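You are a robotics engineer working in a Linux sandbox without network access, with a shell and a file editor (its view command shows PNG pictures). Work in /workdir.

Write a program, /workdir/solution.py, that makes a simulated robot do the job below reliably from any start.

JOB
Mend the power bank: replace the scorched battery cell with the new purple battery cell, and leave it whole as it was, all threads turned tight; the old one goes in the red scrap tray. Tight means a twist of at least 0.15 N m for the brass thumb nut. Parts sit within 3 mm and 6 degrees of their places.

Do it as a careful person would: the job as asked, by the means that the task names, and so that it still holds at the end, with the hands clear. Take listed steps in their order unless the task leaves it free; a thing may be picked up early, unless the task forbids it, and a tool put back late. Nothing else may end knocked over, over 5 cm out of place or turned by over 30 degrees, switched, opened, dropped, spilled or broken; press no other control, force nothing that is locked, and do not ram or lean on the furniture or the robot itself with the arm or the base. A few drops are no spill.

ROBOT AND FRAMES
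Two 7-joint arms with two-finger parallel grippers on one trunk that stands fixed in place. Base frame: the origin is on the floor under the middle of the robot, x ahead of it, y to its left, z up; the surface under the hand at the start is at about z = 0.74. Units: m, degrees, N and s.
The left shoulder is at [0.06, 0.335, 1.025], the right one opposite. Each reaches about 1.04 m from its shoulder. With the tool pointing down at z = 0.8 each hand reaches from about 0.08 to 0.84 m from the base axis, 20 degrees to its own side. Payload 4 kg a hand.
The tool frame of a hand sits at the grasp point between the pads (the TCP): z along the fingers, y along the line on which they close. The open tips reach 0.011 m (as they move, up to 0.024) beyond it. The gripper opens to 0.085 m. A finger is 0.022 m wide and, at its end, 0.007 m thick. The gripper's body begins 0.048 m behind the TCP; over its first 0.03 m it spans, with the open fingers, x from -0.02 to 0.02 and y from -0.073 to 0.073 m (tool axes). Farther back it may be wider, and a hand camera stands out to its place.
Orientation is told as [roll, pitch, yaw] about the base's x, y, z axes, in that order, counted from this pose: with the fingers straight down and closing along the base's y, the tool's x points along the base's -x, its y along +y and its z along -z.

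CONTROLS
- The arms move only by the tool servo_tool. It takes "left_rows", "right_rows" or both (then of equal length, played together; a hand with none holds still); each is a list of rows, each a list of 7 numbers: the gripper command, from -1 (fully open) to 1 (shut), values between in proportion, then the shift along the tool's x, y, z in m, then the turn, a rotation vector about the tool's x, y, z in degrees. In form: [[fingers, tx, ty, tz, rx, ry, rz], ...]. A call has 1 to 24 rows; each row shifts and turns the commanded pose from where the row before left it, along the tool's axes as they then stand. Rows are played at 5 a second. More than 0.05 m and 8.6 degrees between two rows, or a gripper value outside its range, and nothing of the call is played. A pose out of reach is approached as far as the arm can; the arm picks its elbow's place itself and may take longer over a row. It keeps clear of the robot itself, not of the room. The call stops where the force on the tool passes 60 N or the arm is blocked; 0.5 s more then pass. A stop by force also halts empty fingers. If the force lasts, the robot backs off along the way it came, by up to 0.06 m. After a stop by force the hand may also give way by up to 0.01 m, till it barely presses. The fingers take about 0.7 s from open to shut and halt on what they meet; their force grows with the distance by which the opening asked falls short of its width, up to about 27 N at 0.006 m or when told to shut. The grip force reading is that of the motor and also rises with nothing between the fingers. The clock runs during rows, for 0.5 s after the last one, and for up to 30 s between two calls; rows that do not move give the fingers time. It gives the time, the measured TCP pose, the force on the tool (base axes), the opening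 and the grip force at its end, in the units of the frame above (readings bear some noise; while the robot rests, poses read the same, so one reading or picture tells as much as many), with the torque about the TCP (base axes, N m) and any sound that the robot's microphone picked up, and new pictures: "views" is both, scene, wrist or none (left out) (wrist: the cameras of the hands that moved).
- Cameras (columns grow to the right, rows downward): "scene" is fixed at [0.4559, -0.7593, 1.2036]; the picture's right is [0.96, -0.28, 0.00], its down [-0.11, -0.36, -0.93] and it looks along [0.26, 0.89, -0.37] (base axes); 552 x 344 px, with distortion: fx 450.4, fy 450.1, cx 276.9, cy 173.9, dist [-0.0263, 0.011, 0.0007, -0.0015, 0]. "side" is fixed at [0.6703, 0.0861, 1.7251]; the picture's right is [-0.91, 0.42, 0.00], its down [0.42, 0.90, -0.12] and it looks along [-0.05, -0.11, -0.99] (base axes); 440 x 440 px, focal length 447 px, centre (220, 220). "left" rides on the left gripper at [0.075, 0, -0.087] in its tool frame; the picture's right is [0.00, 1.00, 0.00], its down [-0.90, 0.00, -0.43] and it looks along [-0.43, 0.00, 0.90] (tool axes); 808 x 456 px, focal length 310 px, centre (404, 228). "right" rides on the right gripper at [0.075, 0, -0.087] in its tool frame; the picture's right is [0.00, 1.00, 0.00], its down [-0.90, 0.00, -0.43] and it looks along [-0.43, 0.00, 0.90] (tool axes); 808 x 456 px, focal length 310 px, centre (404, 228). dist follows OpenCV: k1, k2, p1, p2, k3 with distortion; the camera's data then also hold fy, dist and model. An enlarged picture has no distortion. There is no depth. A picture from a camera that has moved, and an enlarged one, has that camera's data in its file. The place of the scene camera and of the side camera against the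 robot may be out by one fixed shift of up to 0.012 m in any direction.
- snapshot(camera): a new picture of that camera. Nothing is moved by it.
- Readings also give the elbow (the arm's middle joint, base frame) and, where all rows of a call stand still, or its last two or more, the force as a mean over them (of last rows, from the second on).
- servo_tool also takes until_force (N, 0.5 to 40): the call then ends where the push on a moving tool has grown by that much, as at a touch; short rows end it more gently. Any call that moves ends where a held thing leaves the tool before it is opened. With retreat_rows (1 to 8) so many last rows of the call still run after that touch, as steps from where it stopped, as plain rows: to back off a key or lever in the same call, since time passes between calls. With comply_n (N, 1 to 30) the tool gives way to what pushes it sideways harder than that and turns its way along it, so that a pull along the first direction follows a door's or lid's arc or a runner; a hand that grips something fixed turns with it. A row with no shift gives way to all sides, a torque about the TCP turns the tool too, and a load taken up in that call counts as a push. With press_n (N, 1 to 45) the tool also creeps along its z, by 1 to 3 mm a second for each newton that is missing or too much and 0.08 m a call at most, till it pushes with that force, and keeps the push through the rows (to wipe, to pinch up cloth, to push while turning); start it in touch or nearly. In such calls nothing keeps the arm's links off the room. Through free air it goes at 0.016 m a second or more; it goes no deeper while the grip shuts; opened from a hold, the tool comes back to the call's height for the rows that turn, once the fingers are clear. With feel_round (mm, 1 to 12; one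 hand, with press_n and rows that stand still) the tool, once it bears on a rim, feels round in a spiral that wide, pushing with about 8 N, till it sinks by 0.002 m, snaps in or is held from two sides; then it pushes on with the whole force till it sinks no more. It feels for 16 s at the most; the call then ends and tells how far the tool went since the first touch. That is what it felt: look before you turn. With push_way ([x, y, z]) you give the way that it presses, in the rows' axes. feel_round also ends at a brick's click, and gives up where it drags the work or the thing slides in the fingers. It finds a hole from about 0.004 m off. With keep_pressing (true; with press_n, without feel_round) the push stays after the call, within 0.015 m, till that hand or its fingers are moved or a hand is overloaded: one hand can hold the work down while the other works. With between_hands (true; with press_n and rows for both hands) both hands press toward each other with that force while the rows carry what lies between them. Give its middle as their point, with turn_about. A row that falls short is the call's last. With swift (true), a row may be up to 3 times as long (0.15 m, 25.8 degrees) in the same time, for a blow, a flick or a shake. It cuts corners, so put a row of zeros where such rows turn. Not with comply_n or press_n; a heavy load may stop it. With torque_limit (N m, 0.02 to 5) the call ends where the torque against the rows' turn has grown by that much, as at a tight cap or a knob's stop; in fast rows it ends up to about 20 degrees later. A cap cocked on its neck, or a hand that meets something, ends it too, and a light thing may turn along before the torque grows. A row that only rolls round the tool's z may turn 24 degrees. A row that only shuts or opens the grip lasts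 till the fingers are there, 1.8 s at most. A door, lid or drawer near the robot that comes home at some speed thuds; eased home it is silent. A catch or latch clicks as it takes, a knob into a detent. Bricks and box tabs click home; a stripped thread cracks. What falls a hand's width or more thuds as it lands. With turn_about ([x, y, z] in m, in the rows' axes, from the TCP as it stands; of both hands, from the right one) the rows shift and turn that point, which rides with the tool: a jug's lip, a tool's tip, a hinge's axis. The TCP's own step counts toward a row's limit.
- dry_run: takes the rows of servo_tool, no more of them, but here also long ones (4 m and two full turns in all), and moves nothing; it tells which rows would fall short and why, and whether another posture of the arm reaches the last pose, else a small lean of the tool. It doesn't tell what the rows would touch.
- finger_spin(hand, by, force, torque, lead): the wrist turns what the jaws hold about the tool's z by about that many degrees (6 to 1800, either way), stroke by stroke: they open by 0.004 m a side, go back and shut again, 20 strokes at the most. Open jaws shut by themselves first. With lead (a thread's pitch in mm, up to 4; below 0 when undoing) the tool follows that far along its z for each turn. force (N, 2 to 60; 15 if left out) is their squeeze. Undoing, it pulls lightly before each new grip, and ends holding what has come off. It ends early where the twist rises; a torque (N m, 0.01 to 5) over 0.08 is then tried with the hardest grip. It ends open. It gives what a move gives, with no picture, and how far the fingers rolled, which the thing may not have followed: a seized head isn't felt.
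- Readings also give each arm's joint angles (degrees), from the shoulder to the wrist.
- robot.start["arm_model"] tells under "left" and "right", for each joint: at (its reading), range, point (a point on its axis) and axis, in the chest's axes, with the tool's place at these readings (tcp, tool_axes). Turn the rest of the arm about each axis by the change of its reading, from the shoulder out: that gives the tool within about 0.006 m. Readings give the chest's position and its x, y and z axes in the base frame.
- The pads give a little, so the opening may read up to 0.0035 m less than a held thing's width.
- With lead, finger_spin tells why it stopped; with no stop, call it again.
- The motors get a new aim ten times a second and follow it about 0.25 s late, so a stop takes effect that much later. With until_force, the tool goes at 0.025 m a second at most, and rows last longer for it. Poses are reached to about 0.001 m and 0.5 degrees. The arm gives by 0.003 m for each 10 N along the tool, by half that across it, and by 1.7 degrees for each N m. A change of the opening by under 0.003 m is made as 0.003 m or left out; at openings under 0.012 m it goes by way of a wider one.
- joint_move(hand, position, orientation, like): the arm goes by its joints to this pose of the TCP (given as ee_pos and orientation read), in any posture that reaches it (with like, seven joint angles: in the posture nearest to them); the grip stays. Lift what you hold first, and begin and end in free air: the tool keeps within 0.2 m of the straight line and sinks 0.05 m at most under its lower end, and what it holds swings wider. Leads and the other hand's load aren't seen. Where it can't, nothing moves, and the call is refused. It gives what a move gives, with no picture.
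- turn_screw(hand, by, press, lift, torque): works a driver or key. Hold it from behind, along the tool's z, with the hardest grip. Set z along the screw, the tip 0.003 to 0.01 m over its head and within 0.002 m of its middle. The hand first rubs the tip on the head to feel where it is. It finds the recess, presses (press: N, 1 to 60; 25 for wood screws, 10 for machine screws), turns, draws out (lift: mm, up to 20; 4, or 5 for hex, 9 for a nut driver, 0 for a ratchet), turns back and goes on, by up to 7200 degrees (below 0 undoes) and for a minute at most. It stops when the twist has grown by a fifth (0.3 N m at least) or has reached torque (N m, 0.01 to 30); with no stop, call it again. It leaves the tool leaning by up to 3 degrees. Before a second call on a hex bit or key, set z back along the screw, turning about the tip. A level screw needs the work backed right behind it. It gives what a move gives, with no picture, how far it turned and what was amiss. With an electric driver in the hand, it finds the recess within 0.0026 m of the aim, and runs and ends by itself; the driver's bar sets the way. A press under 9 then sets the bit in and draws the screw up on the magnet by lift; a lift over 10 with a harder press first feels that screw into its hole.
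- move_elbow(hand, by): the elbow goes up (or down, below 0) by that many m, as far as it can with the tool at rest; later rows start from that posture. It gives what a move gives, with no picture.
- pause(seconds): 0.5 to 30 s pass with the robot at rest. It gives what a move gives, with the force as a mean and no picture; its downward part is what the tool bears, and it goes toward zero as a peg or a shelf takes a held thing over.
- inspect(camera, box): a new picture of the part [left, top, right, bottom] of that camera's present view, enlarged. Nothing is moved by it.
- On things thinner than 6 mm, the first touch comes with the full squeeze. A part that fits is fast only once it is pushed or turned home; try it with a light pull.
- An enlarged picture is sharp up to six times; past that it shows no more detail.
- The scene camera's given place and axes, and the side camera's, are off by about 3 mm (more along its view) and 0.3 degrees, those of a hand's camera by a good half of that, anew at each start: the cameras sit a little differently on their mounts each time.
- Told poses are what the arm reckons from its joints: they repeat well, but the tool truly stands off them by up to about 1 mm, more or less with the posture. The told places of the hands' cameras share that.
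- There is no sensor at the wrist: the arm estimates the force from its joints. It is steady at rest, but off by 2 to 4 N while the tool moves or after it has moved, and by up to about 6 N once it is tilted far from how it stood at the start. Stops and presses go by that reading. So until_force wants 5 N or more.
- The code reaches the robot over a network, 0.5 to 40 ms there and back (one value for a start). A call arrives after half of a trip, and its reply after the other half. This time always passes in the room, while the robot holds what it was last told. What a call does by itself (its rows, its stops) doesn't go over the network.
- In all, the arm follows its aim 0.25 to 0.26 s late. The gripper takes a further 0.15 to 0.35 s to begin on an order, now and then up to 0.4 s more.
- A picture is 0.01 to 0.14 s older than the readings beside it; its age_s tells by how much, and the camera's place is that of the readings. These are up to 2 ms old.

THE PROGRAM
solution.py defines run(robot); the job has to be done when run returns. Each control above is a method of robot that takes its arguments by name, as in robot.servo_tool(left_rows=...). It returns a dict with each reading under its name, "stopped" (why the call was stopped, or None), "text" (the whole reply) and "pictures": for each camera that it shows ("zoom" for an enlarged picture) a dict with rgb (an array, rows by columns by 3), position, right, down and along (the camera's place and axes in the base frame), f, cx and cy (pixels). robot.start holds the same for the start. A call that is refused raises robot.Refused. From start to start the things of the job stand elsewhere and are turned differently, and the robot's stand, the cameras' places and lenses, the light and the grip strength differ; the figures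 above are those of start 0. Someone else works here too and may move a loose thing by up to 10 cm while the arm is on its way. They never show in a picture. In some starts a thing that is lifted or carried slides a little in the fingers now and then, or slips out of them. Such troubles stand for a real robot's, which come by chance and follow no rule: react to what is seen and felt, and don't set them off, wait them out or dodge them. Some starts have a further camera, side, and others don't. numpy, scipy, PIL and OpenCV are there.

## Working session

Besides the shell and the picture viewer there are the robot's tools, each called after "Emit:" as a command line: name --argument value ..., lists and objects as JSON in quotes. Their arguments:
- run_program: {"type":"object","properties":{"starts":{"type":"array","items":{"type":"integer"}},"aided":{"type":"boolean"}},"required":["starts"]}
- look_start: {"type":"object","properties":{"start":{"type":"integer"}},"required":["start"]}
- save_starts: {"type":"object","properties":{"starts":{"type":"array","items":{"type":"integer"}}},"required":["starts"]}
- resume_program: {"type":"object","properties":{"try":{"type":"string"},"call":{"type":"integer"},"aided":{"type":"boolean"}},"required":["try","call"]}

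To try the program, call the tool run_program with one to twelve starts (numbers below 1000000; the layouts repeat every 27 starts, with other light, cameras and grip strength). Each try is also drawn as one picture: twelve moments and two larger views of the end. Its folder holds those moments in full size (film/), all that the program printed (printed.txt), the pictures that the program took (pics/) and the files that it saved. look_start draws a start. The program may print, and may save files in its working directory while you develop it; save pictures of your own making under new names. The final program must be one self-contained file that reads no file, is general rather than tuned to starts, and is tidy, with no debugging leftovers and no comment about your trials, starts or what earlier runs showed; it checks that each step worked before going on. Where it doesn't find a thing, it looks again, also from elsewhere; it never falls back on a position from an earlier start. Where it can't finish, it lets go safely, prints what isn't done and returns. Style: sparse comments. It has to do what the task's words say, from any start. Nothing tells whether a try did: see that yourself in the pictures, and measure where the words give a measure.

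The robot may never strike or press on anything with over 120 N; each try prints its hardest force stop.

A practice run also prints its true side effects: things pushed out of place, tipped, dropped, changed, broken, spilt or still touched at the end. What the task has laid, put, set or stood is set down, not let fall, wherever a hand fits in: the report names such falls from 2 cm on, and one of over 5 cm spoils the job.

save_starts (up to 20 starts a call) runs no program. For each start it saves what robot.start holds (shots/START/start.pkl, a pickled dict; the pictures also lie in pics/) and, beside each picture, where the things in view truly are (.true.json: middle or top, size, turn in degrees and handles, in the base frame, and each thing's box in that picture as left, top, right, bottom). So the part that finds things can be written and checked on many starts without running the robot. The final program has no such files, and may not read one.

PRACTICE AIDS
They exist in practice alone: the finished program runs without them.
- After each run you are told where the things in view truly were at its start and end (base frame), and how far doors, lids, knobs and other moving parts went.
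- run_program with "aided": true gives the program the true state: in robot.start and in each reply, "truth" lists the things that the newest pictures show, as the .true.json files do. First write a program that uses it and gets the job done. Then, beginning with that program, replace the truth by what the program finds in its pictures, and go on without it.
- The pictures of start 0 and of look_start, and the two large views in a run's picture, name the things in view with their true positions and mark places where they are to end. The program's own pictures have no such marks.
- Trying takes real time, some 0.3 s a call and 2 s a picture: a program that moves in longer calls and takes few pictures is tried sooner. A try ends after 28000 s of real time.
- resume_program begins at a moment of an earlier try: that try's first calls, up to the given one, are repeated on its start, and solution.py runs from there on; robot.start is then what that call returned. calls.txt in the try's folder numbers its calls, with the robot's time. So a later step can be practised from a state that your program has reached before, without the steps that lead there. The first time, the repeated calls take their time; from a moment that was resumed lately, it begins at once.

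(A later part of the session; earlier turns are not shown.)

```bash
cd /workdir && cat src/d_view.py src/e_hand.py src/f_things.py
```

```text
# ---------------------------------------------------------------- pictures and edge fitting

COLOURS = {  # ranges of hue, saturation and value
    "blue": ((190, 228), (0.28, 1), (0.1, 1)),
    "purple": ((238, 300), (0.18, 1), (0.12, 1)),
    "red": ((-20, 14), (0.45, 1), (0.2, 1)),
    "pink": ((-40, 14), (0.12, 0.45), (0.35, 1)),
    "brown": ((14, 42), (0.3, 1), (0.1, 0.8)),
    "yellow": ((25, 75), (0.3, 1), (0.2, 1)),
    "green": ((100, 180), (0.12, 1), (0.1, 1)),
    "light": ((-40, 320), (0, 0.33), (0.22, 1)),
    "dark": ((-40, 320), (0, 1), (0, 0.5)),
}


class View:
    """A picture with its camera's pose, and the things known to stand in the way."""

    def __init__(self, picture, camera, blockers=()):
        self.rgb, self.camera, self.blockers = picture["rgb"], camera, list(blockers)
        self.f, self.centre = picture["f"], np.array([picture["cx"], picture["cy"]]) - 0.5
        self.size = np.array(self.rgb.shape[1::-1])
        tone = cv2.GaussianBlur(16 * np.sqrt(self.rgb.astype(np.float32) + 6), (0, 0), 0.8)
        self.gx = cv2.Sobel(tone, -1, 1, 0, scale=1 / 8)
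        self.gy = cv2.Sobel(tone, -1, 0, 1, scale=1 / 8)
        self.grain = max(0.25, float(np.median(np.linalg.norm(self.gx[::4, ::4], axis=2))))
        self.hsv = cv2.cvtColor(cv2.GaussianBlur(self.rgb.astype(np.float32) / 255, (0, 0), 1), cv2.COLOR_RGB2HSV)
        self.hsv[..., 0] -= 360 * (self.hsv[..., 0] > 320)
        self._maps = {}

    def project(self, points):
        q = apply(inv(self.camera), points)
        return q[..., :2] / np.maximum(q[..., 2:], 1e-3) * self.f + self.centre

    def pixels(self, points):
        """Rows and columns in a map with a blank border."""
        uv = np.clip(self.project(points) + 1.5, 0, self.size + 1).astype(np.int32)
        return uv[..., 1], uv[..., 0]

    def scale(self, point):
        """Pixels to the mm at a point."""
        return self.f * MM / max(apply(inv(self.camera), point)[2], 0.03)

    def clear(self, points, others=()):
        uv = self.project(points)
        seen = ((uv > 4) & (uv < self.size - 5)).all(1)
        for shape, T in [*self.blockers, *others]:
            seen &= ~shape.hides(apply(inv(T), points), apply(inv(T), self.camera[:3, 3]), 1.2 * MM)
        return seen

    def edges(self, shape, T, others=(), anywhere=False):
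        """The shape's edge points in sight (own frame), their normals in the picture, and which run along y."""
        eye = apply(inv(T), self.camera[:3, 3])
        points, tangents = shape.edges(eye)
        seen = ~shape.hides(points, eye, -0.25 * MM) & (anywhere or self.clear(apply(T, points), others))
        points, tangents = points[seen], tangents[seen]
        t = self.project(apply(T, points + tangents * 1e-4)) - self.project(apply(T, points))
        t /= np.linalg.norm(t, axis=1, keepdims=True) + 1e-12
        return points, np.c_[-t[:, 1], t[:, 0]], np.abs(tangents[:, 1]) > 0.72

    def mask(self, colour):
        if colour not in self._maps:
            low, high = np.array(COLOURS[colour]).T
            mask = ((self.hsv >= low) & (self.hsv <= high)).all(2)
            if colour == "yellow":
                mask |= self.hsv[..., 2] > 0.9
            self._maps[colour] = np.pad(mask, 1)
        return self._maps[colour]

    def share(self, colour, points):
        return float(self.mask(colour)[self.pixels(points)].mean())

    def colour_match(self, shape, T, others=()):
        """The share of the shape's patches in sight that have their colours; None if none is in sight."""
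        shares = []
        for colour, points in shape.patches:
            points = apply(T, points)
            seen = self.clear(points, others)
            if seen.sum() >= 0.4 * len(seen):
                shares.append(self.share(colour, points[seen]))
        return float(np.mean(shares)) if shares else None

    def edge_maps(self, blur):
        """How clearly an edge runs near each pixel, for eight directions."""
        if blur not in self._maps:
            xx, xy, yy = ((a * b).sum(2) for a, b in ((self.gx, self.gx), (self.gx, self.gy), (self.gy, self.gy)))
            maps = []
            for a in np.arange(8) * np.pi / 8:
                across = np.maximum((xx - yy) * np.cos(2 * a) + 2 * xy * np.sin(2 * a), 0)
                m = across ** 2 / ((xx + yy + 1e-6) * (xx + yy + (4 * self.grain) ** 2))
                m = cv2.dilate(m.astype(np.float32), np.ones((blur, blur), np.uint8))
                maps.append(np.pad(cv2.GaussianBlur(m, (0, 0), 0.4 * blur), 1))
            self._maps[blur] = np.array(maps)
        return self._maps[blur]

    def nearest_edges(self, uv, normals, reach):
        """Offsets along the normals to the best edge within reach, and whether there is one."""
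        steps = np.linspace(-reach, reach, 2 * int(2 * reach) + 3)
        along = np.c_[normals[:, 1], -normals[:, 0]]
        across = sideways = 0
        for k in (-1.5, 0, 1.5):
            at = ((uv + k * along)[:, None] + steps[:, None] * normals[:, None]).astype(np.float32)
            gx, gy = (cv2.remap(g, at[..., 0], at[..., 1], cv2.INTER_CUBIC, borderMode=cv2.BORDER_REPLICATE)
                      for g in (self.gx, self.gy))
            across = across + (gx * normals[:, :1, None] + gy * normals[:, 1:, None]) / 3
            sideways = sideways + (gx * along[:, :1, None] + gy * along[:, 1:, None]) / 3
        m, sideways = np.linalg.norm(across, axis=2), np.linalg.norm(sideways, axis=2)
        mid = m[:, 1:-1]
        peak = (mid > m[:, :-2]) & (mid >= m[:, 2:]) & (mid > 2.5 * self.grain) & (mid > 2 * sideways[:, 1:-1])
        merit = peak * np.sqrt(mid) * np.exp(-0.8 * (steps[1:-1] / reach) ** 2)
        i, best = np.arange(len(uv)), merit.argmax(1) + 1
        a, b, c = m[i, best - 1], m[i, best], m[i, best + 1]
        fraction = np.clip(0.5 * (a - c) / np.minimum(a - 2 * b + c, -1e-6), -0.5, 0.5)
        return steps[best] + fraction * (steps[1] - steps[0]), merit.max(1) > 0


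def search(shape, T, view, axis, play, swing, step, others=(), taken=()):
    """The pose that matches edges and colours best, on a grid of shifts across an axis and turns about it."""
    maps = view.edge_maps(2 * int(0.5 * step * view.scale(T[:3, 3]) + 0.3) + 1)
    ticks = step * MM * np.arange(-(play // step), play // step + 1)
    grid = np.array(list(itertools.product(ticks, ticks))) @ np.delete(np.eye(3), np.abs(axis).argmax(), 0)
    moves = (grid @ T[:3, :3].T)[:, None]
    bias = -0.04 * np.linalg.norm(grid, axis=1) / (play * MM)
    for point in taken:
        bias -= np.linalg.norm((T[:3, 3] + moves[:, 0] - point)[:, :2], axis=1) < 15 * MM
    stride = np.degrees(1.3 * step * MM / np.linalg.norm(shape.marks[:, 0], axis=1).max())
    wide, best = play > 30, (-np.inf, T)
    for angle in np.linspace(-swing, swing, 2 * int(np.ceil(swing / stride)) + 1):
        turned = T @ turn(axis, angle)
        points, normals, lengthwise = view.edges(shape, turned, others, wide)
        direction = np.round(np.arctan2(normals[:, 1], normals[:, 0]) / np.pi * 8).astype(int) % 8
        score = bias - 0.02 * abs(angle) / max(swing, 1)
        for group in map(np.flatnonzero, (lengthwise, ~lengthwise)):
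            if len(group) > 3:
                group = group[::1 + len(group) // (36 if wide else 120)]
                score = score + maps[(direction[group], *view.pixels(apply(turned, points[group]) + moves))].mean(1) / 2
        for colour, points in shape.patches:
            points = apply(turned, points)
            points = points if wide else points[view.clear(points, others)]
            if len(points):
                score = score + view.mask(colour)[view.pixels(points + moves)].mean(1) * 0.6 / len(shape.patches)
        if score.max() > best[0]:
            best = score.max(), T @ pose(grid[score.argmax()]) @ turn(axis, angle)
    return best[1]


def refine(shape, T, views, slack, others=(), anchor=None):
    """Fit the pose to the nearest edges. Returns it with the share of edge points that were met."""
    anchor = T if anchor is None else anchor
    for reach in (1.6, 1.1, 0.7, 0.5, 0.5):
        matches, groups, hits = [], [], []
        for view in views:
            points, normals, lengthwise = view.edges(shape, T, others)
            if len(points):
                scale = view.scale(apply(T, points).mean(0))
                uv = view.project(apply(T, points))
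                offset, found = view.nearest_edges(uv, normals, max(1.5, reach * scale))
                target = (uv * normals).sum(1) + offset
                matches.append((view, points[found], normals[found], target[found], max(0.45, 0.2 * reach * scale)))
                groups += list(lengthwise)
                hits += list(found)
        if sum(hits) < 10:
            return T, 0.0

        def misfit(P):
            return np.concatenate([((v.project(apply(P, p)) * n).sum(1) - t) / s for v, p, n, t, s in matches])

        for _ in range(4):
            r = misfit(T)
            J = np.array([(misfit(T @ twist(1e-6 * e)) - r) / 1e-6 for e in np.eye(6)]).T
            w = 0.25 / (1 + (r / 1.5) ** 2) ** 2
            away = untwist(inv(anchor) @ T)
            T = T @ twist(-np.linalg.solve((J.T * w) @ J + np.diag(slack ** -2.0), (J.T * w) @ r + away / slack ** 2))
    groups, hits = np.array(groups), np.array(hits)
    hits[hits] = np.abs(misfit(T)) < 2.5
    return T, min(hits[group].sum() / max(group.sum(), 8) for group in (groups, ~groups))


def fit(shape, T, views, play, swing, slack, axis=Z, others=(), taken=()):
    """Find a shape within play (mm) and swing (degrees) of a pose. Returns its pose and a score from 0 to 1."""
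    step = np.clip(play / 10, 0.7, 4)
    while True:
        T = search(shape, T, views[0], axis, play, swing, step, others, taken)
        if step < 1.1:
            break
        play, step = 1.6 * step, max(0.7, step / 2.5)
        swing = min(swing, np.degrees(1.3 * play * MM / np.linalg.norm(shape.marks[:, 0], axis=1).max()))
    T, met = refine(shape, T, views, slack, others)
    colours = views[0].colour_match(shape, T, others)
    return T, met if colours is None else min(met, 1.5 * colours ** 2)


# ---------------------------------------------------------------- hands

ARM_LENGTH, HAND_LENGTH = 0.73, 0.3095
WORKING_YAWS = (62, 298)  # the wrist's roll ends near a yaw of 0, so the hands turn by way of 180
WIDE_OPEN = 85


def tool_pose(position, yaw, lean=(0, 0, 0)):
    return pose(position, Rotation.from_rotvec(lean).as_matrix()) @ turn(Z, yaw) @ DOWN


def attitude(T):
    """A tool's yaw (0 to 360) and its lean (a rotation vector)."""
    axis = np.cross(-Z, T[:3, 2])
    lean = axis * np.arccos(np.clip(-T[2, 2], -1, 1)) / max(np.linalg.norm(axis), 1e-9)
    return yaw_of(Rotation.from_rotvec(-lean).as_matrix() @ T[:3, :3]) % 360, lean


class Hand:
    def __init__(self, robot, name):
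        self.robot, self.name, self.side = robot, name, 1 if name == "left" else -1
        self.shoulder = np.array([0.06, 0.335 * self.side, 1.025])
        self.easy_yaw = 180 - 20 * self.side
        self.load = self.grip = self.held = self.other = None
        self.bracing = False
        self.read(robot.start)
        self.aim, self.opening = self.pose, WIDE_OPEN
        picture = robot.start["pictures"][name]
        axes = Rotation.from_matrix(np.array([picture[k] for k in ("right", "down", "along")]).T).as_matrix()
        self.mount = inv(self.pose) @ pose(picture["position"], axes)

    def read(self, reply):
        axes = Rotation.from_euler("xyz", reply[self.name + "_orientation"], degrees=True).as_matrix()
        self.pose = pose(reply[self.name + "_ee_pos"], axes) @ DOWN
        self.gap = reply[self.name + "_finger_gap"] / MM
        self.force = np.array(reply[self.name + "_force"])
        self.roll = reply[self.name + "_joint angles"][6]
        self.stopped = reply["stopped"]
        if self.load:
            if self.gap < self.grip.width - 4:
                lost, self.load = self.load, None
                self.aim, lost.astray = self.pose, True
                raise Setback(f"the {lost.name} slipped from the fingers")
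            self.load.pose = self.pose @ self.held

    def call(self, control, **arguments):
        try:
            reply = getattr(self.robot, control)(**arguments)
        except self.robot.Refused as refusal:
            self.aim = self.pose
            raise Setback(f"{control} was refused: {refusal}") from None
        self.read(reply)
        if self.stopped or "out of reach" in reply["text"] or control in ("joint_move", "finger_spin"):
            self.aim = self.pose
        return reply

    def stretch(self, T, offsets=0):
        """How far the wrist is from the shoulder."""
        return np.linalg.norm(T[:3, 3] + offsets - HAND_LENGTH * T[:3, 2] - self.shoulder, axis=-1)

    def can_work_at(self, T, offsets=0):
        return (WORKING_YAWS[0] < attitude(T)[0] < WORKING_YAWS[1]) & (self.stretch(raised(T, 55), offsets) < ARM_LENGTH)

    def yaw(self):
        """The tool's yaw, counted on past 0 and 360 as the wrist has rolled."""
        by_roll = self.easy_yaw - self.side * self.roll
        return by_roll + wrap(attitude(self.aim)[0] - by_roll)

    def way(self, start, end, fractions):
        (yaw0, lean0), (yaw1, lean1) = attitude(start), attitude(end)
        if abs(wrap(yaw1 - yaw0)) < 5:
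            yaw0 = yaw1 + wrap(yaw0 - yaw1)
        elif start is self.aim:
            yaw0 = self.yaw()
        return [tool_pose(start[:3, 3] + s * (end - start)[:3, 3], yaw0 + s * (yaw1 - yaw0), lean0 + s * (lean1 - lean0))
                for s in fractions]

    def play(self, poses, **options):
        """Go through poses. Returns whether the arm ran to the end."""
        for i in range(0, len(poses), 24):
            rows = []
            for T in poses[i:i + 24]:
                step, self.aim = untwist(inv(self.aim) @ T), T
                rows.append([float(v) for v in (1 - 2 * self.opening / WIDE_OPEN, *step[:3], *np.degrees(step[3:]))])
            self.call("servo_tool", **{self.name + "_rows": rows}, **options)
            if self.stopped:
                return False
        return True

    def move(self, *waypoints, stride=None):
        poses, start, stride = [], self.aim, stride or (28 if self.load else 45)
        for end in waypoints:
            fine = self.way(start, end, np.linspace(0, 1, 9))
            turned = sum(np.degrees(np.linalg.norm(untwist(inv(a) @ b)[3:])) for a, b in zip(fine, fine[1:]))
            n = int(np.ceil(max(distance(start, end) / stride, turned / 8)))
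            steps = np.r_[0.4, np.ones(n), 0.3]
            if distance(start, end) > 0.2 or turned > 0.1:
                poses += self.way(start, end, np.cumsum(steps) / steps.sum())
                start = end
        if not self.play(poses):
            raise Setback(f"the {self.name} arm was stopped: {self.stopped}")

    def rise(self, mm, stride=None):
        self.move(raised(self.aim, mm), stride=stride)

    def settle(self, target):
        """Move to a pose and work off what the readings say is left."""
        self.move(target)
        for _ in range(3):
            error = untwist(inv(self.pose) @ target)
            if np.linalg.norm(error[:2]) < 0.35 * MM and np.degrees(np.linalg.norm(error[3:])) < 0.25:
                break
            error = np.clip(error, -spread(8, 3), spread(8, 3))
            self.play([self.aim @ twist(error), self.aim @ twist(error)])
            self.aim = target
        if distance(self.pose, target) > 4:
            raise Setback(f"the {self.name} hand does not reach its place")

    def feel(self, target, force=6):
        """Creep straight toward a pose. Returns whether something was touched on the way."""
        length = distance(self.aim, target)
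        left = np.r_[np.arange(length - 5, 10, -5), np.arange(min(length - 1, 10), 0, -2), 0]
        return not self.play(self.way(self.aim, target, 1 - left / max(length, 1e-6)), until_force=force)

    def lower(self, target, forces=(6, 9)):
        """Go down till the hand bears on something. Returns how far (mm) it stays above the target."""
        for force in forces:
            self.feel(raised(target, -3 - force / 3), force)
            if height_over(self.pose, target) < 1.5:
                break
        return height_over(self.pose, target)

    def open(self, opening):
        self.load = None
        if opening != self.opening:
            self.opening = opening
            self.play([self.aim])

    def shut(self):
        self.opening = 0
        self.play([self.aim])

    def take(self, part, grip):
        self.load, self.grip, self.held = part, grip, inv(grip.tool)
        part.seated = False

    def twirl(self, degrees, pitch=0):
        """Turn about the tool's axis, clockwise from above, following a thread."""
        n = int(np.ceil(abs(degrees) / 16))
        poses = [self.aim @ shift(z=pitch * a / 360) @ turn(Z, a) for a in np.linspace(0, degrees, n + 1)[1:]]
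        if not self.play(poses):
            raise Setback(f"the {self.name} wrist was stopped: {self.stopped}")

    def body(self):
        things = [(finger_shape(round(self.gap)), self.pose)]
        return things + ([(self.load.shape, self.load.pose)] if self.load else [])

    def look(self, point=None, size=None):
        """A picture from the hand's camera, enlarged round a point so that size (mm) fits in."""
        if point is None:
            picture = self.robot.snapshot(camera=self.name)["pictures"][self.name]
        else:
            wide = self.robot.start["pictures"][self.name]
            q = apply(inv(self.pose @ self.mount), point)
            frame = np.array(wide["rgb"].shape[1::-1])
            half = frame / 2 * np.clip(wide["f"] * size * MM / q[2] / frame[1], 0.18, 1)
            centre = np.clip(q[:2] / q[2] * wide["f"] + (wide["cx"], wide["cy"]), half, frame - half)
            box = [int(round(v)) for v in (*(centre - half), *(centre + half))]
            picture = self.robot.inspect(camera=self.name, box=box)["pictures"]["zoom"]
        return View(picture, self.pose @ self.mount, self.body()[:1] + self.other.body())

    def calibrate(self):
        """Correct the camera's place on the hand by where it sees the open fingertips."""
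        self.open(WIDE_OPEN)
        view = self.look(apply(self.pose, -8 * MM * X), 80)
        view.camera, view.blockers = self.mount, []
        shape = fingertip_shape(self.gap)
        fits = [fit(shape, pose(self.mount[:3, 2] * depth * MM), [view], 5, 0, spread(4, 0.15))
                for depth in np.arange(-6, 7, 1.5)]
        T, score = max(fits, key=lambda result: result[1])
        if score > 0.8:
            self.mount = inv(T) @ self.mount
        return score > 0.8


# ---------------------------------------------------------------- things and ways to grip them

Grip = collections.namedtuple("Grip", "cost hand tool width opening")  # tool: the TCP in the part's frame


class Thing:
    def __init__(self, name, shape, symmetry=180):
        self.name, self.shape, self.symmetry = name, shape, symmetry
        self.pose = self.seat = None
        self.seated = self.astray = False
        self.rest_z = -shape.bounds()[0][2] / MM
        self.span = 2 * np.linalg.norm(shape.bounds()[1][:2]) / MM

    def outline(self):
        return block(*(np.array(self.shape.bounds()).T / MM))

    def tidy(self, T, up=Z):
        return T


class Part(Thing):
    """A thing that comes off the bank.

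    seat: its pose in the bank's frame; travel: how far above that it first meets the bank;
    pinch: the point between the pads; room: how far the fingers may go below that point.
    """

    yaws, leans, along = (90, 270), (0, -5, 5, -10, 10), 0

    def __init__(self, name, shape, seat, travel, width, pinch_z, room, symmetry=360):
        super().__init__(name, shape, symmetry)
        self.seat, self.travel, self.width, self.pinch_z, self.room = seat, travel, width, pinch_z, room
        self.opening, self.seated = width + 11, True

    def tool(self, yaw, lean=0, roll=0, along=None, width=None, opening=None):
        """The TCP in the part's frame, leant about the line of closing and rolled about the part's y."""
        a, r = np.radians([abs(lean), abs(roll)])
        aside = 5.5 * min(1, abs(lean) / 40)
        room = (self.room - ((opening or self.opening) / 2 + 7) * np.sin(r)) / np.cos(r)
        depth = min(5.5, (room - (11 - aside) * np.sin(a)) / np.cos(a))
        return (shift(y=self.along if along is None else along, z=self.pinch_z) @ turn(Y, roll) @ turn(Z, yaw) @ DOWN
                @ turn(Y, lean) @ shift(x=np.sign(lean) * aside, z=depth - tip_reach(width or self.width)))

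    def grips(self, hands):
        return [Grip(0.3 * abs(lean) + 0.5 * (yaw == 90), hand, self.tool(yaw, lean), self.width, self.opening)
                for hand in hands for yaw in self.yaws for lean in self.leans]

    def awkward_grips(self, hands):
        return self.grips(hands)

    def is_home(self, T):
        """Whether a pose in the bank's frame is the seat."""
        return distance(T, self.seat) < 3 and abs(yaw_of(inv(self.seat) @ T)) < 4 and tilt_of(T) < 2.5


class Board(Part):
    yaws, leans = (0, 180), (0, -4, 4)


class Nut(Part):
    yaws, leans, untouched = range(0, 360, 30), (0,), True

    def grips(self, hands):
        grips = [Grip(0, hand, self.tool(yaw), self.width, self.opening) for hand in hands for yaw in self.yaws]
        return [g._replace(cost=abs(attitude(self.pose @ g.tool)[0] - 180) / 60) for g in grips]

    def is_home(self, T):
        return distance(T, self.seat) < THREAD_LENGTH + 2


class Cell(Part):
    LENGTH = 64

    def __init__(self, name, colour):
        super().__init__(name, cell_shape(colour), None, 19, 18, 0, 7.6)
        self.seated, self.rest_z, self.opening = False, 9, 28

    def grips(self, hands, leans=(0, -6, 6, -12, 12, -18, 18, -24, 24)):
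        return [Grip(0.1 * abs(lean), hand, self.tool(yaw, lean), self.width, self.opening)
                for hand in hands for yaw in self.yaws for lean in leans]

    def awkward_grips(self, hands):
        """Grips for a cell that lies far off or close to something."""
        grips = []
        for hand, yaw, lean in itertools.product(hands, (0, 90, 180, 270), range(-24, 55, 6)):
            if yaw in self.yaws:
                grips += [Grip(0.1 * abs(lean) + 0.2 * abs(roll) + 0.2 * abs(along) + 0.6 * (28 - opening), hand,
                               self.tool(yaw, lean, roll, along, opening=opening), self.width, opening)
                          for roll in (0, -7, 7, -13, 13) for along in (0, -12, 12) for opening in (28, 24)]
            else:
                grips += [Grip(2 + 0.1 * abs(lean) + 0.6 * (76 - opening), hand,
                               self.tool(yaw, lean, width=self.LENGTH), self.LENGTH, opening) for opening in (76, 72)]
        return grips

    def tidy(self, T, up=Z):
        """The same pose, rolled about the cell's axis so that its z points up."""
        up = T[:3, :3].T @ up
        return T @ turn(Y, np.degrees(np.arctan2(up[0], up[2])))
```

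```bash
cd /workdir && cat src/g_bench.py src/z_debug.py rv.py
```

```text
# ---------------------------------------------------------------- the bench: what is where, and how to get about

SURE = 0.5  # the score from which a fit counts
LYING, LOOSE = spread((8, 8, 0.8), (0.25, 0.25, 8)), spread((8, 8, 4), (4, 4, 8))
MAP_HALF = 480
SURVEY = [(0, 0), (130, -130), (0, -230), (0, 230), (130, 130), (-110, 0), (250, -60), (130, -330), (130, 330)]


class Bench:
    def __init__(self, robot):
        self.robot = robot
        self.hands = self.left, self.right = Hand(robot, "left"), Hand(robot, "right")
        self.left.other, self.right.other = self.right, self.left
        self.mat, self.tray = Thing("mat", mat_shape()), Thing("tray", tray_shape())
        self.mat.rest_z, self.mat.symmetry = 0, 30
        self.bank, self.cradle = Thing("bank", base_shape(SLOTS)), Thing("cradle", cradle_shape())
        self.cover = Part("cover", cover_shape(), shift(z=PLATE_Z), 33, 40, 20, 5.5)
        self.cover.along = 12
        self.board = Board("board", board_shape(), shift(z=28.6), 6, 26, 4, 1.8)
        self.retainer = Part("retainer", retainer_shape(), shift(z=22.6), 12, 24, 3, 2.6, 180)
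        self.nuts = [Nut("nut", nut_shape(), shift(y=k * STUD_Y, z=NUT_Z), 5.5, 24, 8, 5.3, 30) for k in (-1, 1)]
        self.old_cell, self.new_cell = Cell("scorched cell", "brown"), Cell("new cell", "purple")
        self.parts = [self.cover, self.retainer, self.board, *self.nuts, self.old_cell, self.new_cell]
        self.filled, self.spots, self.last_survey = SLOTS, {}, None

    # ------------------------------------------------------------ room

    def obstacles(self, *but):
        things = [self.bank, self.tray, self.cradle, *self.parts]
        held = [hand.load for hand in self.hands]
        return [t for t in things if t.pose is not None and not t.astray and t not in but and t not in held]

    def room(self, points, *but):
        """How close (mm) points come to the things on the bench."""
        return min(t.shape.gap_to(apply(inv(t.pose), points)).min() for t in self.obstacles(*but)) / MM

    def room_behind(self, points, part):
        """The same for the leaflet, which leans back behind the mat and may stand right behind a part."""
        q = apply(inv(self.mat.pose), points)
        foot = max(0.165, apply(inv(self.mat.pose) @ part.pose, part.shape.skin())[:, 0].max() + 4 * MM)
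        return (foot + 0.35 * q[:, 2] - q[:, 0]).min() / MM

    def travel(self, hand, target):
        """Take a hand to a pose, as low as it can pass over everything."""
        if not hand.other.bracing and not hand.other.load:
            self.retire(hand.other)
        self.cross(hand, target)

    def passing_height(self, hand, start, end):
        points = hand_points(round(hand.gap))
        if hand.load:
            points = np.vstack([points, apply(hand.held, hand.load.shape.skin())])
        n = 3 + int(distance(start, end) / 8 + abs(attitude(start)[0] - attitude(end)[0]) / 4)
        poses = np.array(hand.way(start, end, np.linspace(0, 1, n)))
        poses[:, 2, 3] = 0
        swept = np.vstack([apply(T, points) for T in poses])
        height = MAT_Z + 29 * MM - swept[:, 2].min()
        for thing in self.obstacles():
            flat = apply(inv(levelled(thing.pose)), swept)[:, :2]
            for low, high in thing.shape.solids:
                over = ((flat > low[:2] - 7 * MM) & (flat < high[:2] + 7 * MM)).all(1)
                if over.any():
                    top = apply(thing.pose, list(itertools.product(*zip(low, high))))[:, 2].max()
                    height = max(height, top + (4 if hand.load else 8) * MM - swept[over, 2].min())
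        return height

    def cross(self, hand, target):
        height = self.passing_height(hand, hand.aim, target)
        hand.move(at_least(hand.aim, height))
        hand.move(at_least(target, height), target)

    def rest_pose(self, hand):
        return tool_pose((0.44, 0.4 * hand.side, 0.98), 180)

    def retire(self, hand):
        if distance(hand.aim, self.rest_pose(hand)) > 20:
            self.cross(hand, self.rest_pose(hand))

    # ------------------------------------------------------------ finding things

    def outermost(self, thing):
        """The closed bank is known by its cover."""
        return self.cover if thing is self.bank and self.cover.seated else thing

    def in_the_way(self, thing, T):
        """What may hide a thing that stands at a pose."""
        things = self.obstacles(thing) + [hand.load for hand in self.hands if hand.load not in (None, thing)]
        if thing is not self.outermost(self.bank):
            return [(t.shape, t.pose) for t in things]
        bank, on_it = (T, self.parts) if thing is self.bank else (T @ inv(thing.seat), self.nuts)
        return ([(t.shape, t.pose) for t in things if t is not self.bank and not t.seated]
                + [(p.shape, bank @ p.seat) for p in on_it if p.seated])

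    def place_bank(self, T):
        self.bank.pose = T
        for part in self.parts:
            if part.seated:
                part.pose = T @ part.seat

    def note(self, thing, T):
        if thing is self.outermost(self.bank):
            self.place_bank(T if thing is self.bank else T @ inv(thing.seat))
        else:
            thing.pose = thing.tidy(T)
        thing.astray = False

    def sight(self, thing, views, guess=None):
        """Look for a thing close to where it is thought to be."""
        thing = self.outermost(thing)
        guess = thing.pose if guess is None else guess
        loose = isinstance(thing, Cell) or thing.astray or tilt_of(guess) > 2
        T, score = fit(thing.shape, guess, views, 9, 15 if thing.span < 80 else 4, LOOSE if loose else LYING,
                       others=self.in_the_way(thing, guess))
        if score >= SURE:
            self.note(thing, T)
        return score >= SURE

    def survey(self, point, height=0.33):
        """A picture from high above a point, with the hand that took it."""
        hand = min((h for h in self.hands if not h.load and not h.bracing),
                   key=lambda h: np.linalg.norm(point - h.shoulder))
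        outward = np.cross(point - hand.shoulder, Z)
        for lean in np.radians(np.arange(12, 60, 4)):
            T = tool_pose((0, 0, 0), 180, lean * outward / np.linalg.norm(outward))
            T[:3, 3] = np.r_[point[:2], MAT_Z] - apply(T @ hand.mount, (0, -0.2 * height, height))
            if hand.stretch(T) < ARM_LENGTH - 0.02:
                break
        if self.last_survey is None or self.last_survey[0] is not hand.aim or distance(hand.aim, T) > 60:
            self.travel(hand, T)
            hand.open(WIDE_OPEN)
            self.last_survey = hand.aim, hand.look()
        return hand, self.last_survey[1]

    def find(self, thing, needed=True):
        """Look for a thing all over the bench, from one place after another."""
        thing, self.spots = self.outermost(thing), {}
        middle = level(0.65, 0, MAT_Z) if self.mat.pose is None else self.mat.pose
        points = [apply(middle, np.r_[p, 0] * MM) for p in SURVEY[:None if needed else 3]]
        if thing.pose is not None:
            points.insert(0, thing.pose[:3, 3])
        heights = [thing.seat[2, 3] / MM if thing.seated else thing.rest_z]
        if thing.astray and thing.seat is not None:
            heights += [thing.seat[2, 3] / MM + k * thing.travel for k in (0, 0.5, 1)]
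        taken = [nut.pose[:3, 3] for nut in self.nuts if nut is not thing and thing in self.nuts]
        if thing is self.new_cell:
            taken = [apply(self.bank.pose, (0, (slot + y) * MM, 0)) for slot in self.filled for y in (-20, 0, 20)]
        yaw = 0 if thing.pose is None else yaw_of(thing.pose)
        for point in points:
            view = self.survey(point)[1]
            for z in heights:
                guess = level(*point[:2], MAT_Z + z * MM, yaw)
                T = fit(thing.shape, guess, [view], 270, thing.symmetry / 2, LYING, taken=taken)[0]
                if (view.colour_match(thing.shape, T) or 0) > 0.55 and self.confirm(thing, T):
                    return
        if needed:
            raise Failed(f"the {thing.name} is nowhere to be seen")

    def confirm(self, thing, T):
        """Take a closer look at what may be the thing."""
        hand, view = self.survey(T[:3, 3])
        T = fit(thing.shape, T, [view], 20, 5, LYING)[0]
        if not self.sight(thing, [hand.look(T[:3, 3], thing.span + 30) if thing.span < 150 else view], T):
            return False
        if thing.seat is not None and not thing.seated:
            thing.seated = thing.is_home(inv(self.bank.pose) @ thing.pose)
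        return True

    # ------------------------------------------------------------ places on the mat

    def room_map(self, shapes):
        """Signed distances from the shapes' footprints, on a mm grid round the mat's middle."""
        free = np.ones((2 * MAP_HALF, 2 * MAP_HALF), np.uint8)
        for shape, T in shapes:
            corners = apply(inv(self.mat.pose) @ T, shape.corners())[:, 1::-1] / MM + MAP_HALF
            cv2.fillConvexPoly(free, cv2.convexHull(corners.astype(np.int32)), 0)
        return cv2.distanceTransform(free, cv2.DIST_L2, 3) - cv2.distanceTransform(1 - free, cv2.DIST_L2, 3)

    def places(self, part, grips, finger_map, part_map):
        """Rows of merit, x, y and yaw for places on the mat where a part can be handled with these grips."""
        grid = np.array([(x, y) for x in range(-114, 115, 4) for y in range(-248, 249, 8)])
        low, high = np.array(part.shape.bounds()) / MM
        overhang = np.r_[-4, np.clip(high[1] - 60, -4, 25), 0]
        footing = np.array(list(itertools.product(*zip(low + overhang, high - overhang)))) * MM
        area = np.array([(x, y, 0) for x in np.linspace(low[0], high[0], 3)
                         for y in np.linspace(low[1], high[1], 3 + int(high[1] / 8))]) * MM
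        now, rows = inv(self.mat.pose) @ part.pose, []
        for yaw in range(0, 360, 45):
            T = turn(Z, yaw) @ shift(z=part.rest_z)
            spots = grid[(np.abs(grid) + np.abs(apply(T, footing))[:, :2].max(0) / MM < (125, 260)).all(1)]
            for grip in grips:
                spots = spots[grip.hand.can_work_at(self.mat.pose @ T @ grip.tool, spots @ self.mat.pose[:3, :2].T * MM)]
            fingers = np.vstack([apply(T @ grip.tool, hand_points(grip.opening)) for grip in grips])
            merit = -0.025 * np.linalg.norm(spots - now[:2, 3] / MM, axis=1) - 0.015 * abs(wrap(yaw - yaw_of(now)))
            for points, room in ((fingers[fingers[:, 2] < 42 * MM], finger_map), (apply(T, area), part_map)):
                cells = np.unique(np.round(points[:, :2] / MM).astype(int), axis=0) + spots[:, None] + MAP_HALF
                gap = room[cells[..., 0], cells[..., 1]].min(1)
                merit += np.minimum(gap, 13) - 4 * np.maximum(4 - gap, 0)
            rows.append(np.c_[merit, spots, np.full(len(spots), yaw)])
        return np.vstack(rows)

    def on_mat(self, part, row):
        return self.mat.pose @ shift(row[1], row[2], part.rest_z) @ turn(Z, row[3])

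    def finger_zone(self, grip, T):
        """The room that the open fingers take at a part."""
        tip, half = tip_reach(grip.width), grip.opening / 2 + 13
        return block(both(14), both(half), (tip - 60, tip)), T @ grip.tool

    def surroundings(self, *but):
        things = [(t.outline(), t.pose) for t in self.obstacles(*but)]
        zones = [(block(both(36), both(140), (0, 50)), self.bank.pose)] + [zone for _, zone in self.spots.values()]
        if self.new_cell in self.obstacles(*but):
            zones.append((block(both(30), both(40), both(20)), self.new_cell.pose))
        return things, zones

    def arrange(self, parts, things, zones, breadth=9):
        """Places for several parts at once: their total merit, and each one's pose and finger zone."""
        if not parts:
            return 0, {}
        part, choices, maps = parts[0], {}, (self.room_map(things), self.room_map(things + zones))
        for hand, yaw in itertools.product(self.hands, (180,) if part in self.nuts else (90, 180, 270)):
            grips = [g for g in part.grips([hand]) if hand.can_work_at(part.pose @ g.tool)
                     and abs(attitude(part.pose @ g.tool)[0] - yaw) < 45
                     and (part not in self.nuts or hand is self.worker_for(part))]
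            for grip in sorted(grips, key=lambda g: g.cost)[:1]:
                rows = self.places(part, [grip], *maps)
                for row in rows[np.argsort(rows[:, 0])[-400:]] - (grip.cost, 0, 0, 0):
                    region = row[1] // 60, row[2] // 80, row[3] % 180
                    choices[region] = max(choices.get(region, (row, grip)), (row, grip), key=lambda c: c[0][0])
        best = -np.inf, {}
        for row, grip in sorted(choices.values(), key=lambda c: -c[0][0])[:breadth]:
            T = self.on_mat(part, row)
            zone = self.finger_zone(grip, T)
            total, rest = self.arrange(parts[1:], things + [(part.outline(), T)], zones + [zone], max(1, breadth // 3))
            if row[0] + total > best[0]:
                best = row[0] + total, {part: (T, zone), **rest}
        return best

    def worker_for(self, nut):
        return self.left if nut.seat[1, 3] > 0 else self.right


# ================================================================ DEV ONLY
import pickle as _pickle, time as _time, traceback as _tb
np.set_printoptions(precision=2, suppress=True, linewidth=220)
_LOG = open("log.txt", "w")
_S = dict(t=0, calls=0, pics=0, truth=[], job=None, fits=[], rec=0)
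def _log(*a): print(f"[{_S['calls']:4d} {_S['t']:6.1f}]", *a, file=_LOG, flush=True)
def _sh(T): return np.r_[T[:3, 3] * 1000, Rotation.from_matrix(T[:3, :3]).as_euler("xyz", degrees=True)].round(2)
def _name(shape):
    j = _S["job"]
    for t in [j.mat, j.bank, j.tray, j.cradle, *j.parts]:
        if t.shape is shape: return t.name
    return "?"
_call0 = Hand.call
def _call(self, control, **kw):
    _S["calls"] += 1
    read = self.read
    def spy(reply):
        _S["t"] = reply["time"]
        if True:
            n = self.name
            _log("  ", n[0].upper(), control[:6], len(kw.get(n + "_rows", [])), {k: v for k, v in kw.items() if k in ("until_force", "by")} or "",
                 np.array(reply[n + "_ee_pos"]) * 1000, reply[n + "_orientation"], "F", reply[n + "_force"], "gap", round(reply[n + "_finger_gap"] * 1000, 1),
                 "q7", reply[n + "_joint angles"][6], (reply["stopped"] or "")[:160].replace("the force on the tool changed by as much as was asked", "TOUCH").split("TOUCH")[0] + ("TOUCH" if "as much as was asked" in (reply["stopped"] or "") else ""),
                 reply.get("sound") or "", reply.get("fingers rolled") or "", "OOR" if "out of reach" in reply["text"] else "")
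            extra = [l for l in reply["text"].split("\n") if not l.startswith(("left_", "right_", "time", "chest", "stopped", "fingers rolled", "strokes", "truth", "left joints allow", "right joints allow"))]
            if extra: _log("      text:", " | ".join(extra)[:400])
        read(reply)
    self.read = spy
    try: return _call0(self, control, **kw)
    finally: del self.read
Hand.call = _call
_look0 = Hand.look
def _look(self, *a, **k):
    v = _look0(self, *a, **k); v.index = _S["pics"]; v.truth = _S["truth"]; return v
Hand.look = _look
_KEY = {"mat": "blue work mat", "bank": "power bank", "tray": "red scrap tray", "cradle": "cell cradle", "cover": "power bank cover", "retainer": "cell retainer",
        "board": "charge board", "nut": "brass thumb nut", "scorched cell": "scorched battery cell", "new cell": "purple battery cell"}
_fit0 = fit
def fit(shape, T, views, play, swing, slack, axis=Z, others=(), taken=()):
    t0 = _time.process_time()
    R, score = _fit0(shape, T, views, play, swing, slack, axis, others, taken)
    name, tr = _name(shape), ""
    if name != "?":
        low, high = shape.bounds(); c = apply(R, (low + high) / 2)
        ts = [t for t in views[0].truth if t["name"] == _KEY[name]]
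        if ts:
            t = min(ts, key=lambda t: np.linalg.norm(t["centre"] - c))
            tr = f"ERR {((c - t['centre']) * 1000).round(1)} yaw {(yaw_of(R) - t['yaw']) % 180 - 90:.1f} tilt {t.get('tilt')}"
    if name != "?" or score > 0.8: _log(f"fit#{len(_S['fits'])}", name, "pic", [v.index for v in views], "play", play, f"score {score:.2f}", _sh(R), "moved", _sh(inv(T) @ R), tr, f"{_time.process_time() - t0:.1f}s")
    pack = lambda things: [(_name(s), s.solids, P) for s, P in things]
    _S["fits"].append(dict(name=name, T0=T, T=R, score=score, play=play, swing=swing, slack=slack, others=pack(others), taken=taken, filled=_S["job"].filled,
                           views=[(v.index, v.camera, pack(v.blockers)) for v in views]))
    _pickle.dump(_S["fits"], open("fits.pkl", "wb"))
    return R, score
def _trace(cls, *names):
    for n in names:
        def make(n, f):
            def g(self, *a, **k):
                _log(">>", n, *[x.name for x in a if hasattr(x, "name")])
                t0 = _time.process_time()
                try: r = f(self, *a, **k)
                except (Setback, Failed) as e:
                    _log("!!", n, e); raise
                if n == "choose_grip" and r[1] is not None: _log("   grip", round(r[0], 1), r[1].hand.name, _sh(r[1].tool), r[1].opening)
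                if n == "plan_places": _log("   spots", {p.name: _sh(s[0])[[0, 1, 5]] for p, s in self.spots.items()}, f"{_time.process_time() - t0:.1f}s")
                if n in ("off_seat", "nut_is_down", "lower"): _log("   ->", n, r)
                if n == "line_up": _log("   held", _sh(inv(a[0].held)), "nominal", _sh(a[0].grip.tool))
                return r
            return g
        setattr(cls, n, make(n, getattr(cls, n)))
_trace(Job, "get_ready", "review", "recover", "unscrew", "screw_on", "take_off", "put_on", "find_scorched_cell", "press_bank", "pull_cell", "scrap_cell", "load_cell",
       "choose_grip", "close_on", "set_down", "plan_places", "park", "line_up", "put_back", "off_seat", "nut_is_down", "find", "stand_back")
_trace(Hand, "lower", "calibrate")
_init0 = Job.__init__
def _init(self, robot):
    _init0(self, robot); _S["job"] = self
Job.__init__ = _init
_run0 = run
class _Spy:
    def __init__(s, r): s._r = r
    def __getattr__(s, n):
        f = getattr(s._r, n)
        if n not in ("snapshot", "inspect"): return f
        def g(**k):
            reply = f(**k); _S["calls"] += 1; _S["pics"] += 1; _S["truth"] = reply.get("truth") or []
            return reply
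        return g
def run(robot):
    try: _run0(_Spy(robot))
    except Exception:
        _log(_tb.format_exc()); print("CRASH", _tb.format_exc()[-300:])
"""rv.py RUN ids... : overlay recorded fits (id suffix 'r' = refit with the present code)"""
exec(open('/workdir/dev.py').read())
def shapes(filled): return {'mat':mat_shape(),'bank':base_shape(filled),'tray':tray_shape(),'cradle':cradle_shape(),'cover':cover_shape(),'retainer':retainer_shape(),'board':board_shape(),'nut':nut_shape(),'scorched cell':cell_shape('brown'),'new cell':cell_shape('purple'),'?':fingertip_shape(85.2)}
def unpack(L):
    out=[]
    for n,sol,P in L:
        s=Shape();s.solids=sol;out.append((s,P))
    return out
def record(run,i):
    r=pickle.load(open(f'/workdir/runs/{run}/fits.pkl','rb'))[i]
    files=[f for f in sorted(glob.glob(f'/workdir/runs/{run}/pics/*.png'),key=lambda f:int(f.split('/')[-1].split('_')[0])) if '/000_' not in f]
    r['V']=[View(load(files[k-1]),c,unpack(b)) for k,c,b in r['views']];r['shape']=shapes(r['filled'])[r['name']];r['O']=unpack(r['others'])
    return r
def refit(r): return fit(r['shape'],r['T0'],r['V'],r['play'],r['swing'],r['slack'],others=r['O'],taken=r['taken'])
if __name__=='__main__':
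    ims=[];run=None
    for a in sys.argv[1:]:
        if '_' in a: run=a;continue
        r=record(run,int(a.rstrip('r')));T,s=refit(r) if a[-1]=='r' else (r['T'],r['score'])
        print(run,a,r['name'],round(s,2),sh(T))
        for v in r['V']:
            v.blockers+=r['O'];im=draw(v,[(r['shape'],T)],900/v.size[0]);cv2.putText(im,f"{run[-7:]} {a} {r['name']} {s:.2f}",(5,20),0,.6,(255,255,0),2);ims.append(im)
    save(ims,cols=min(2,len(ims)))
```

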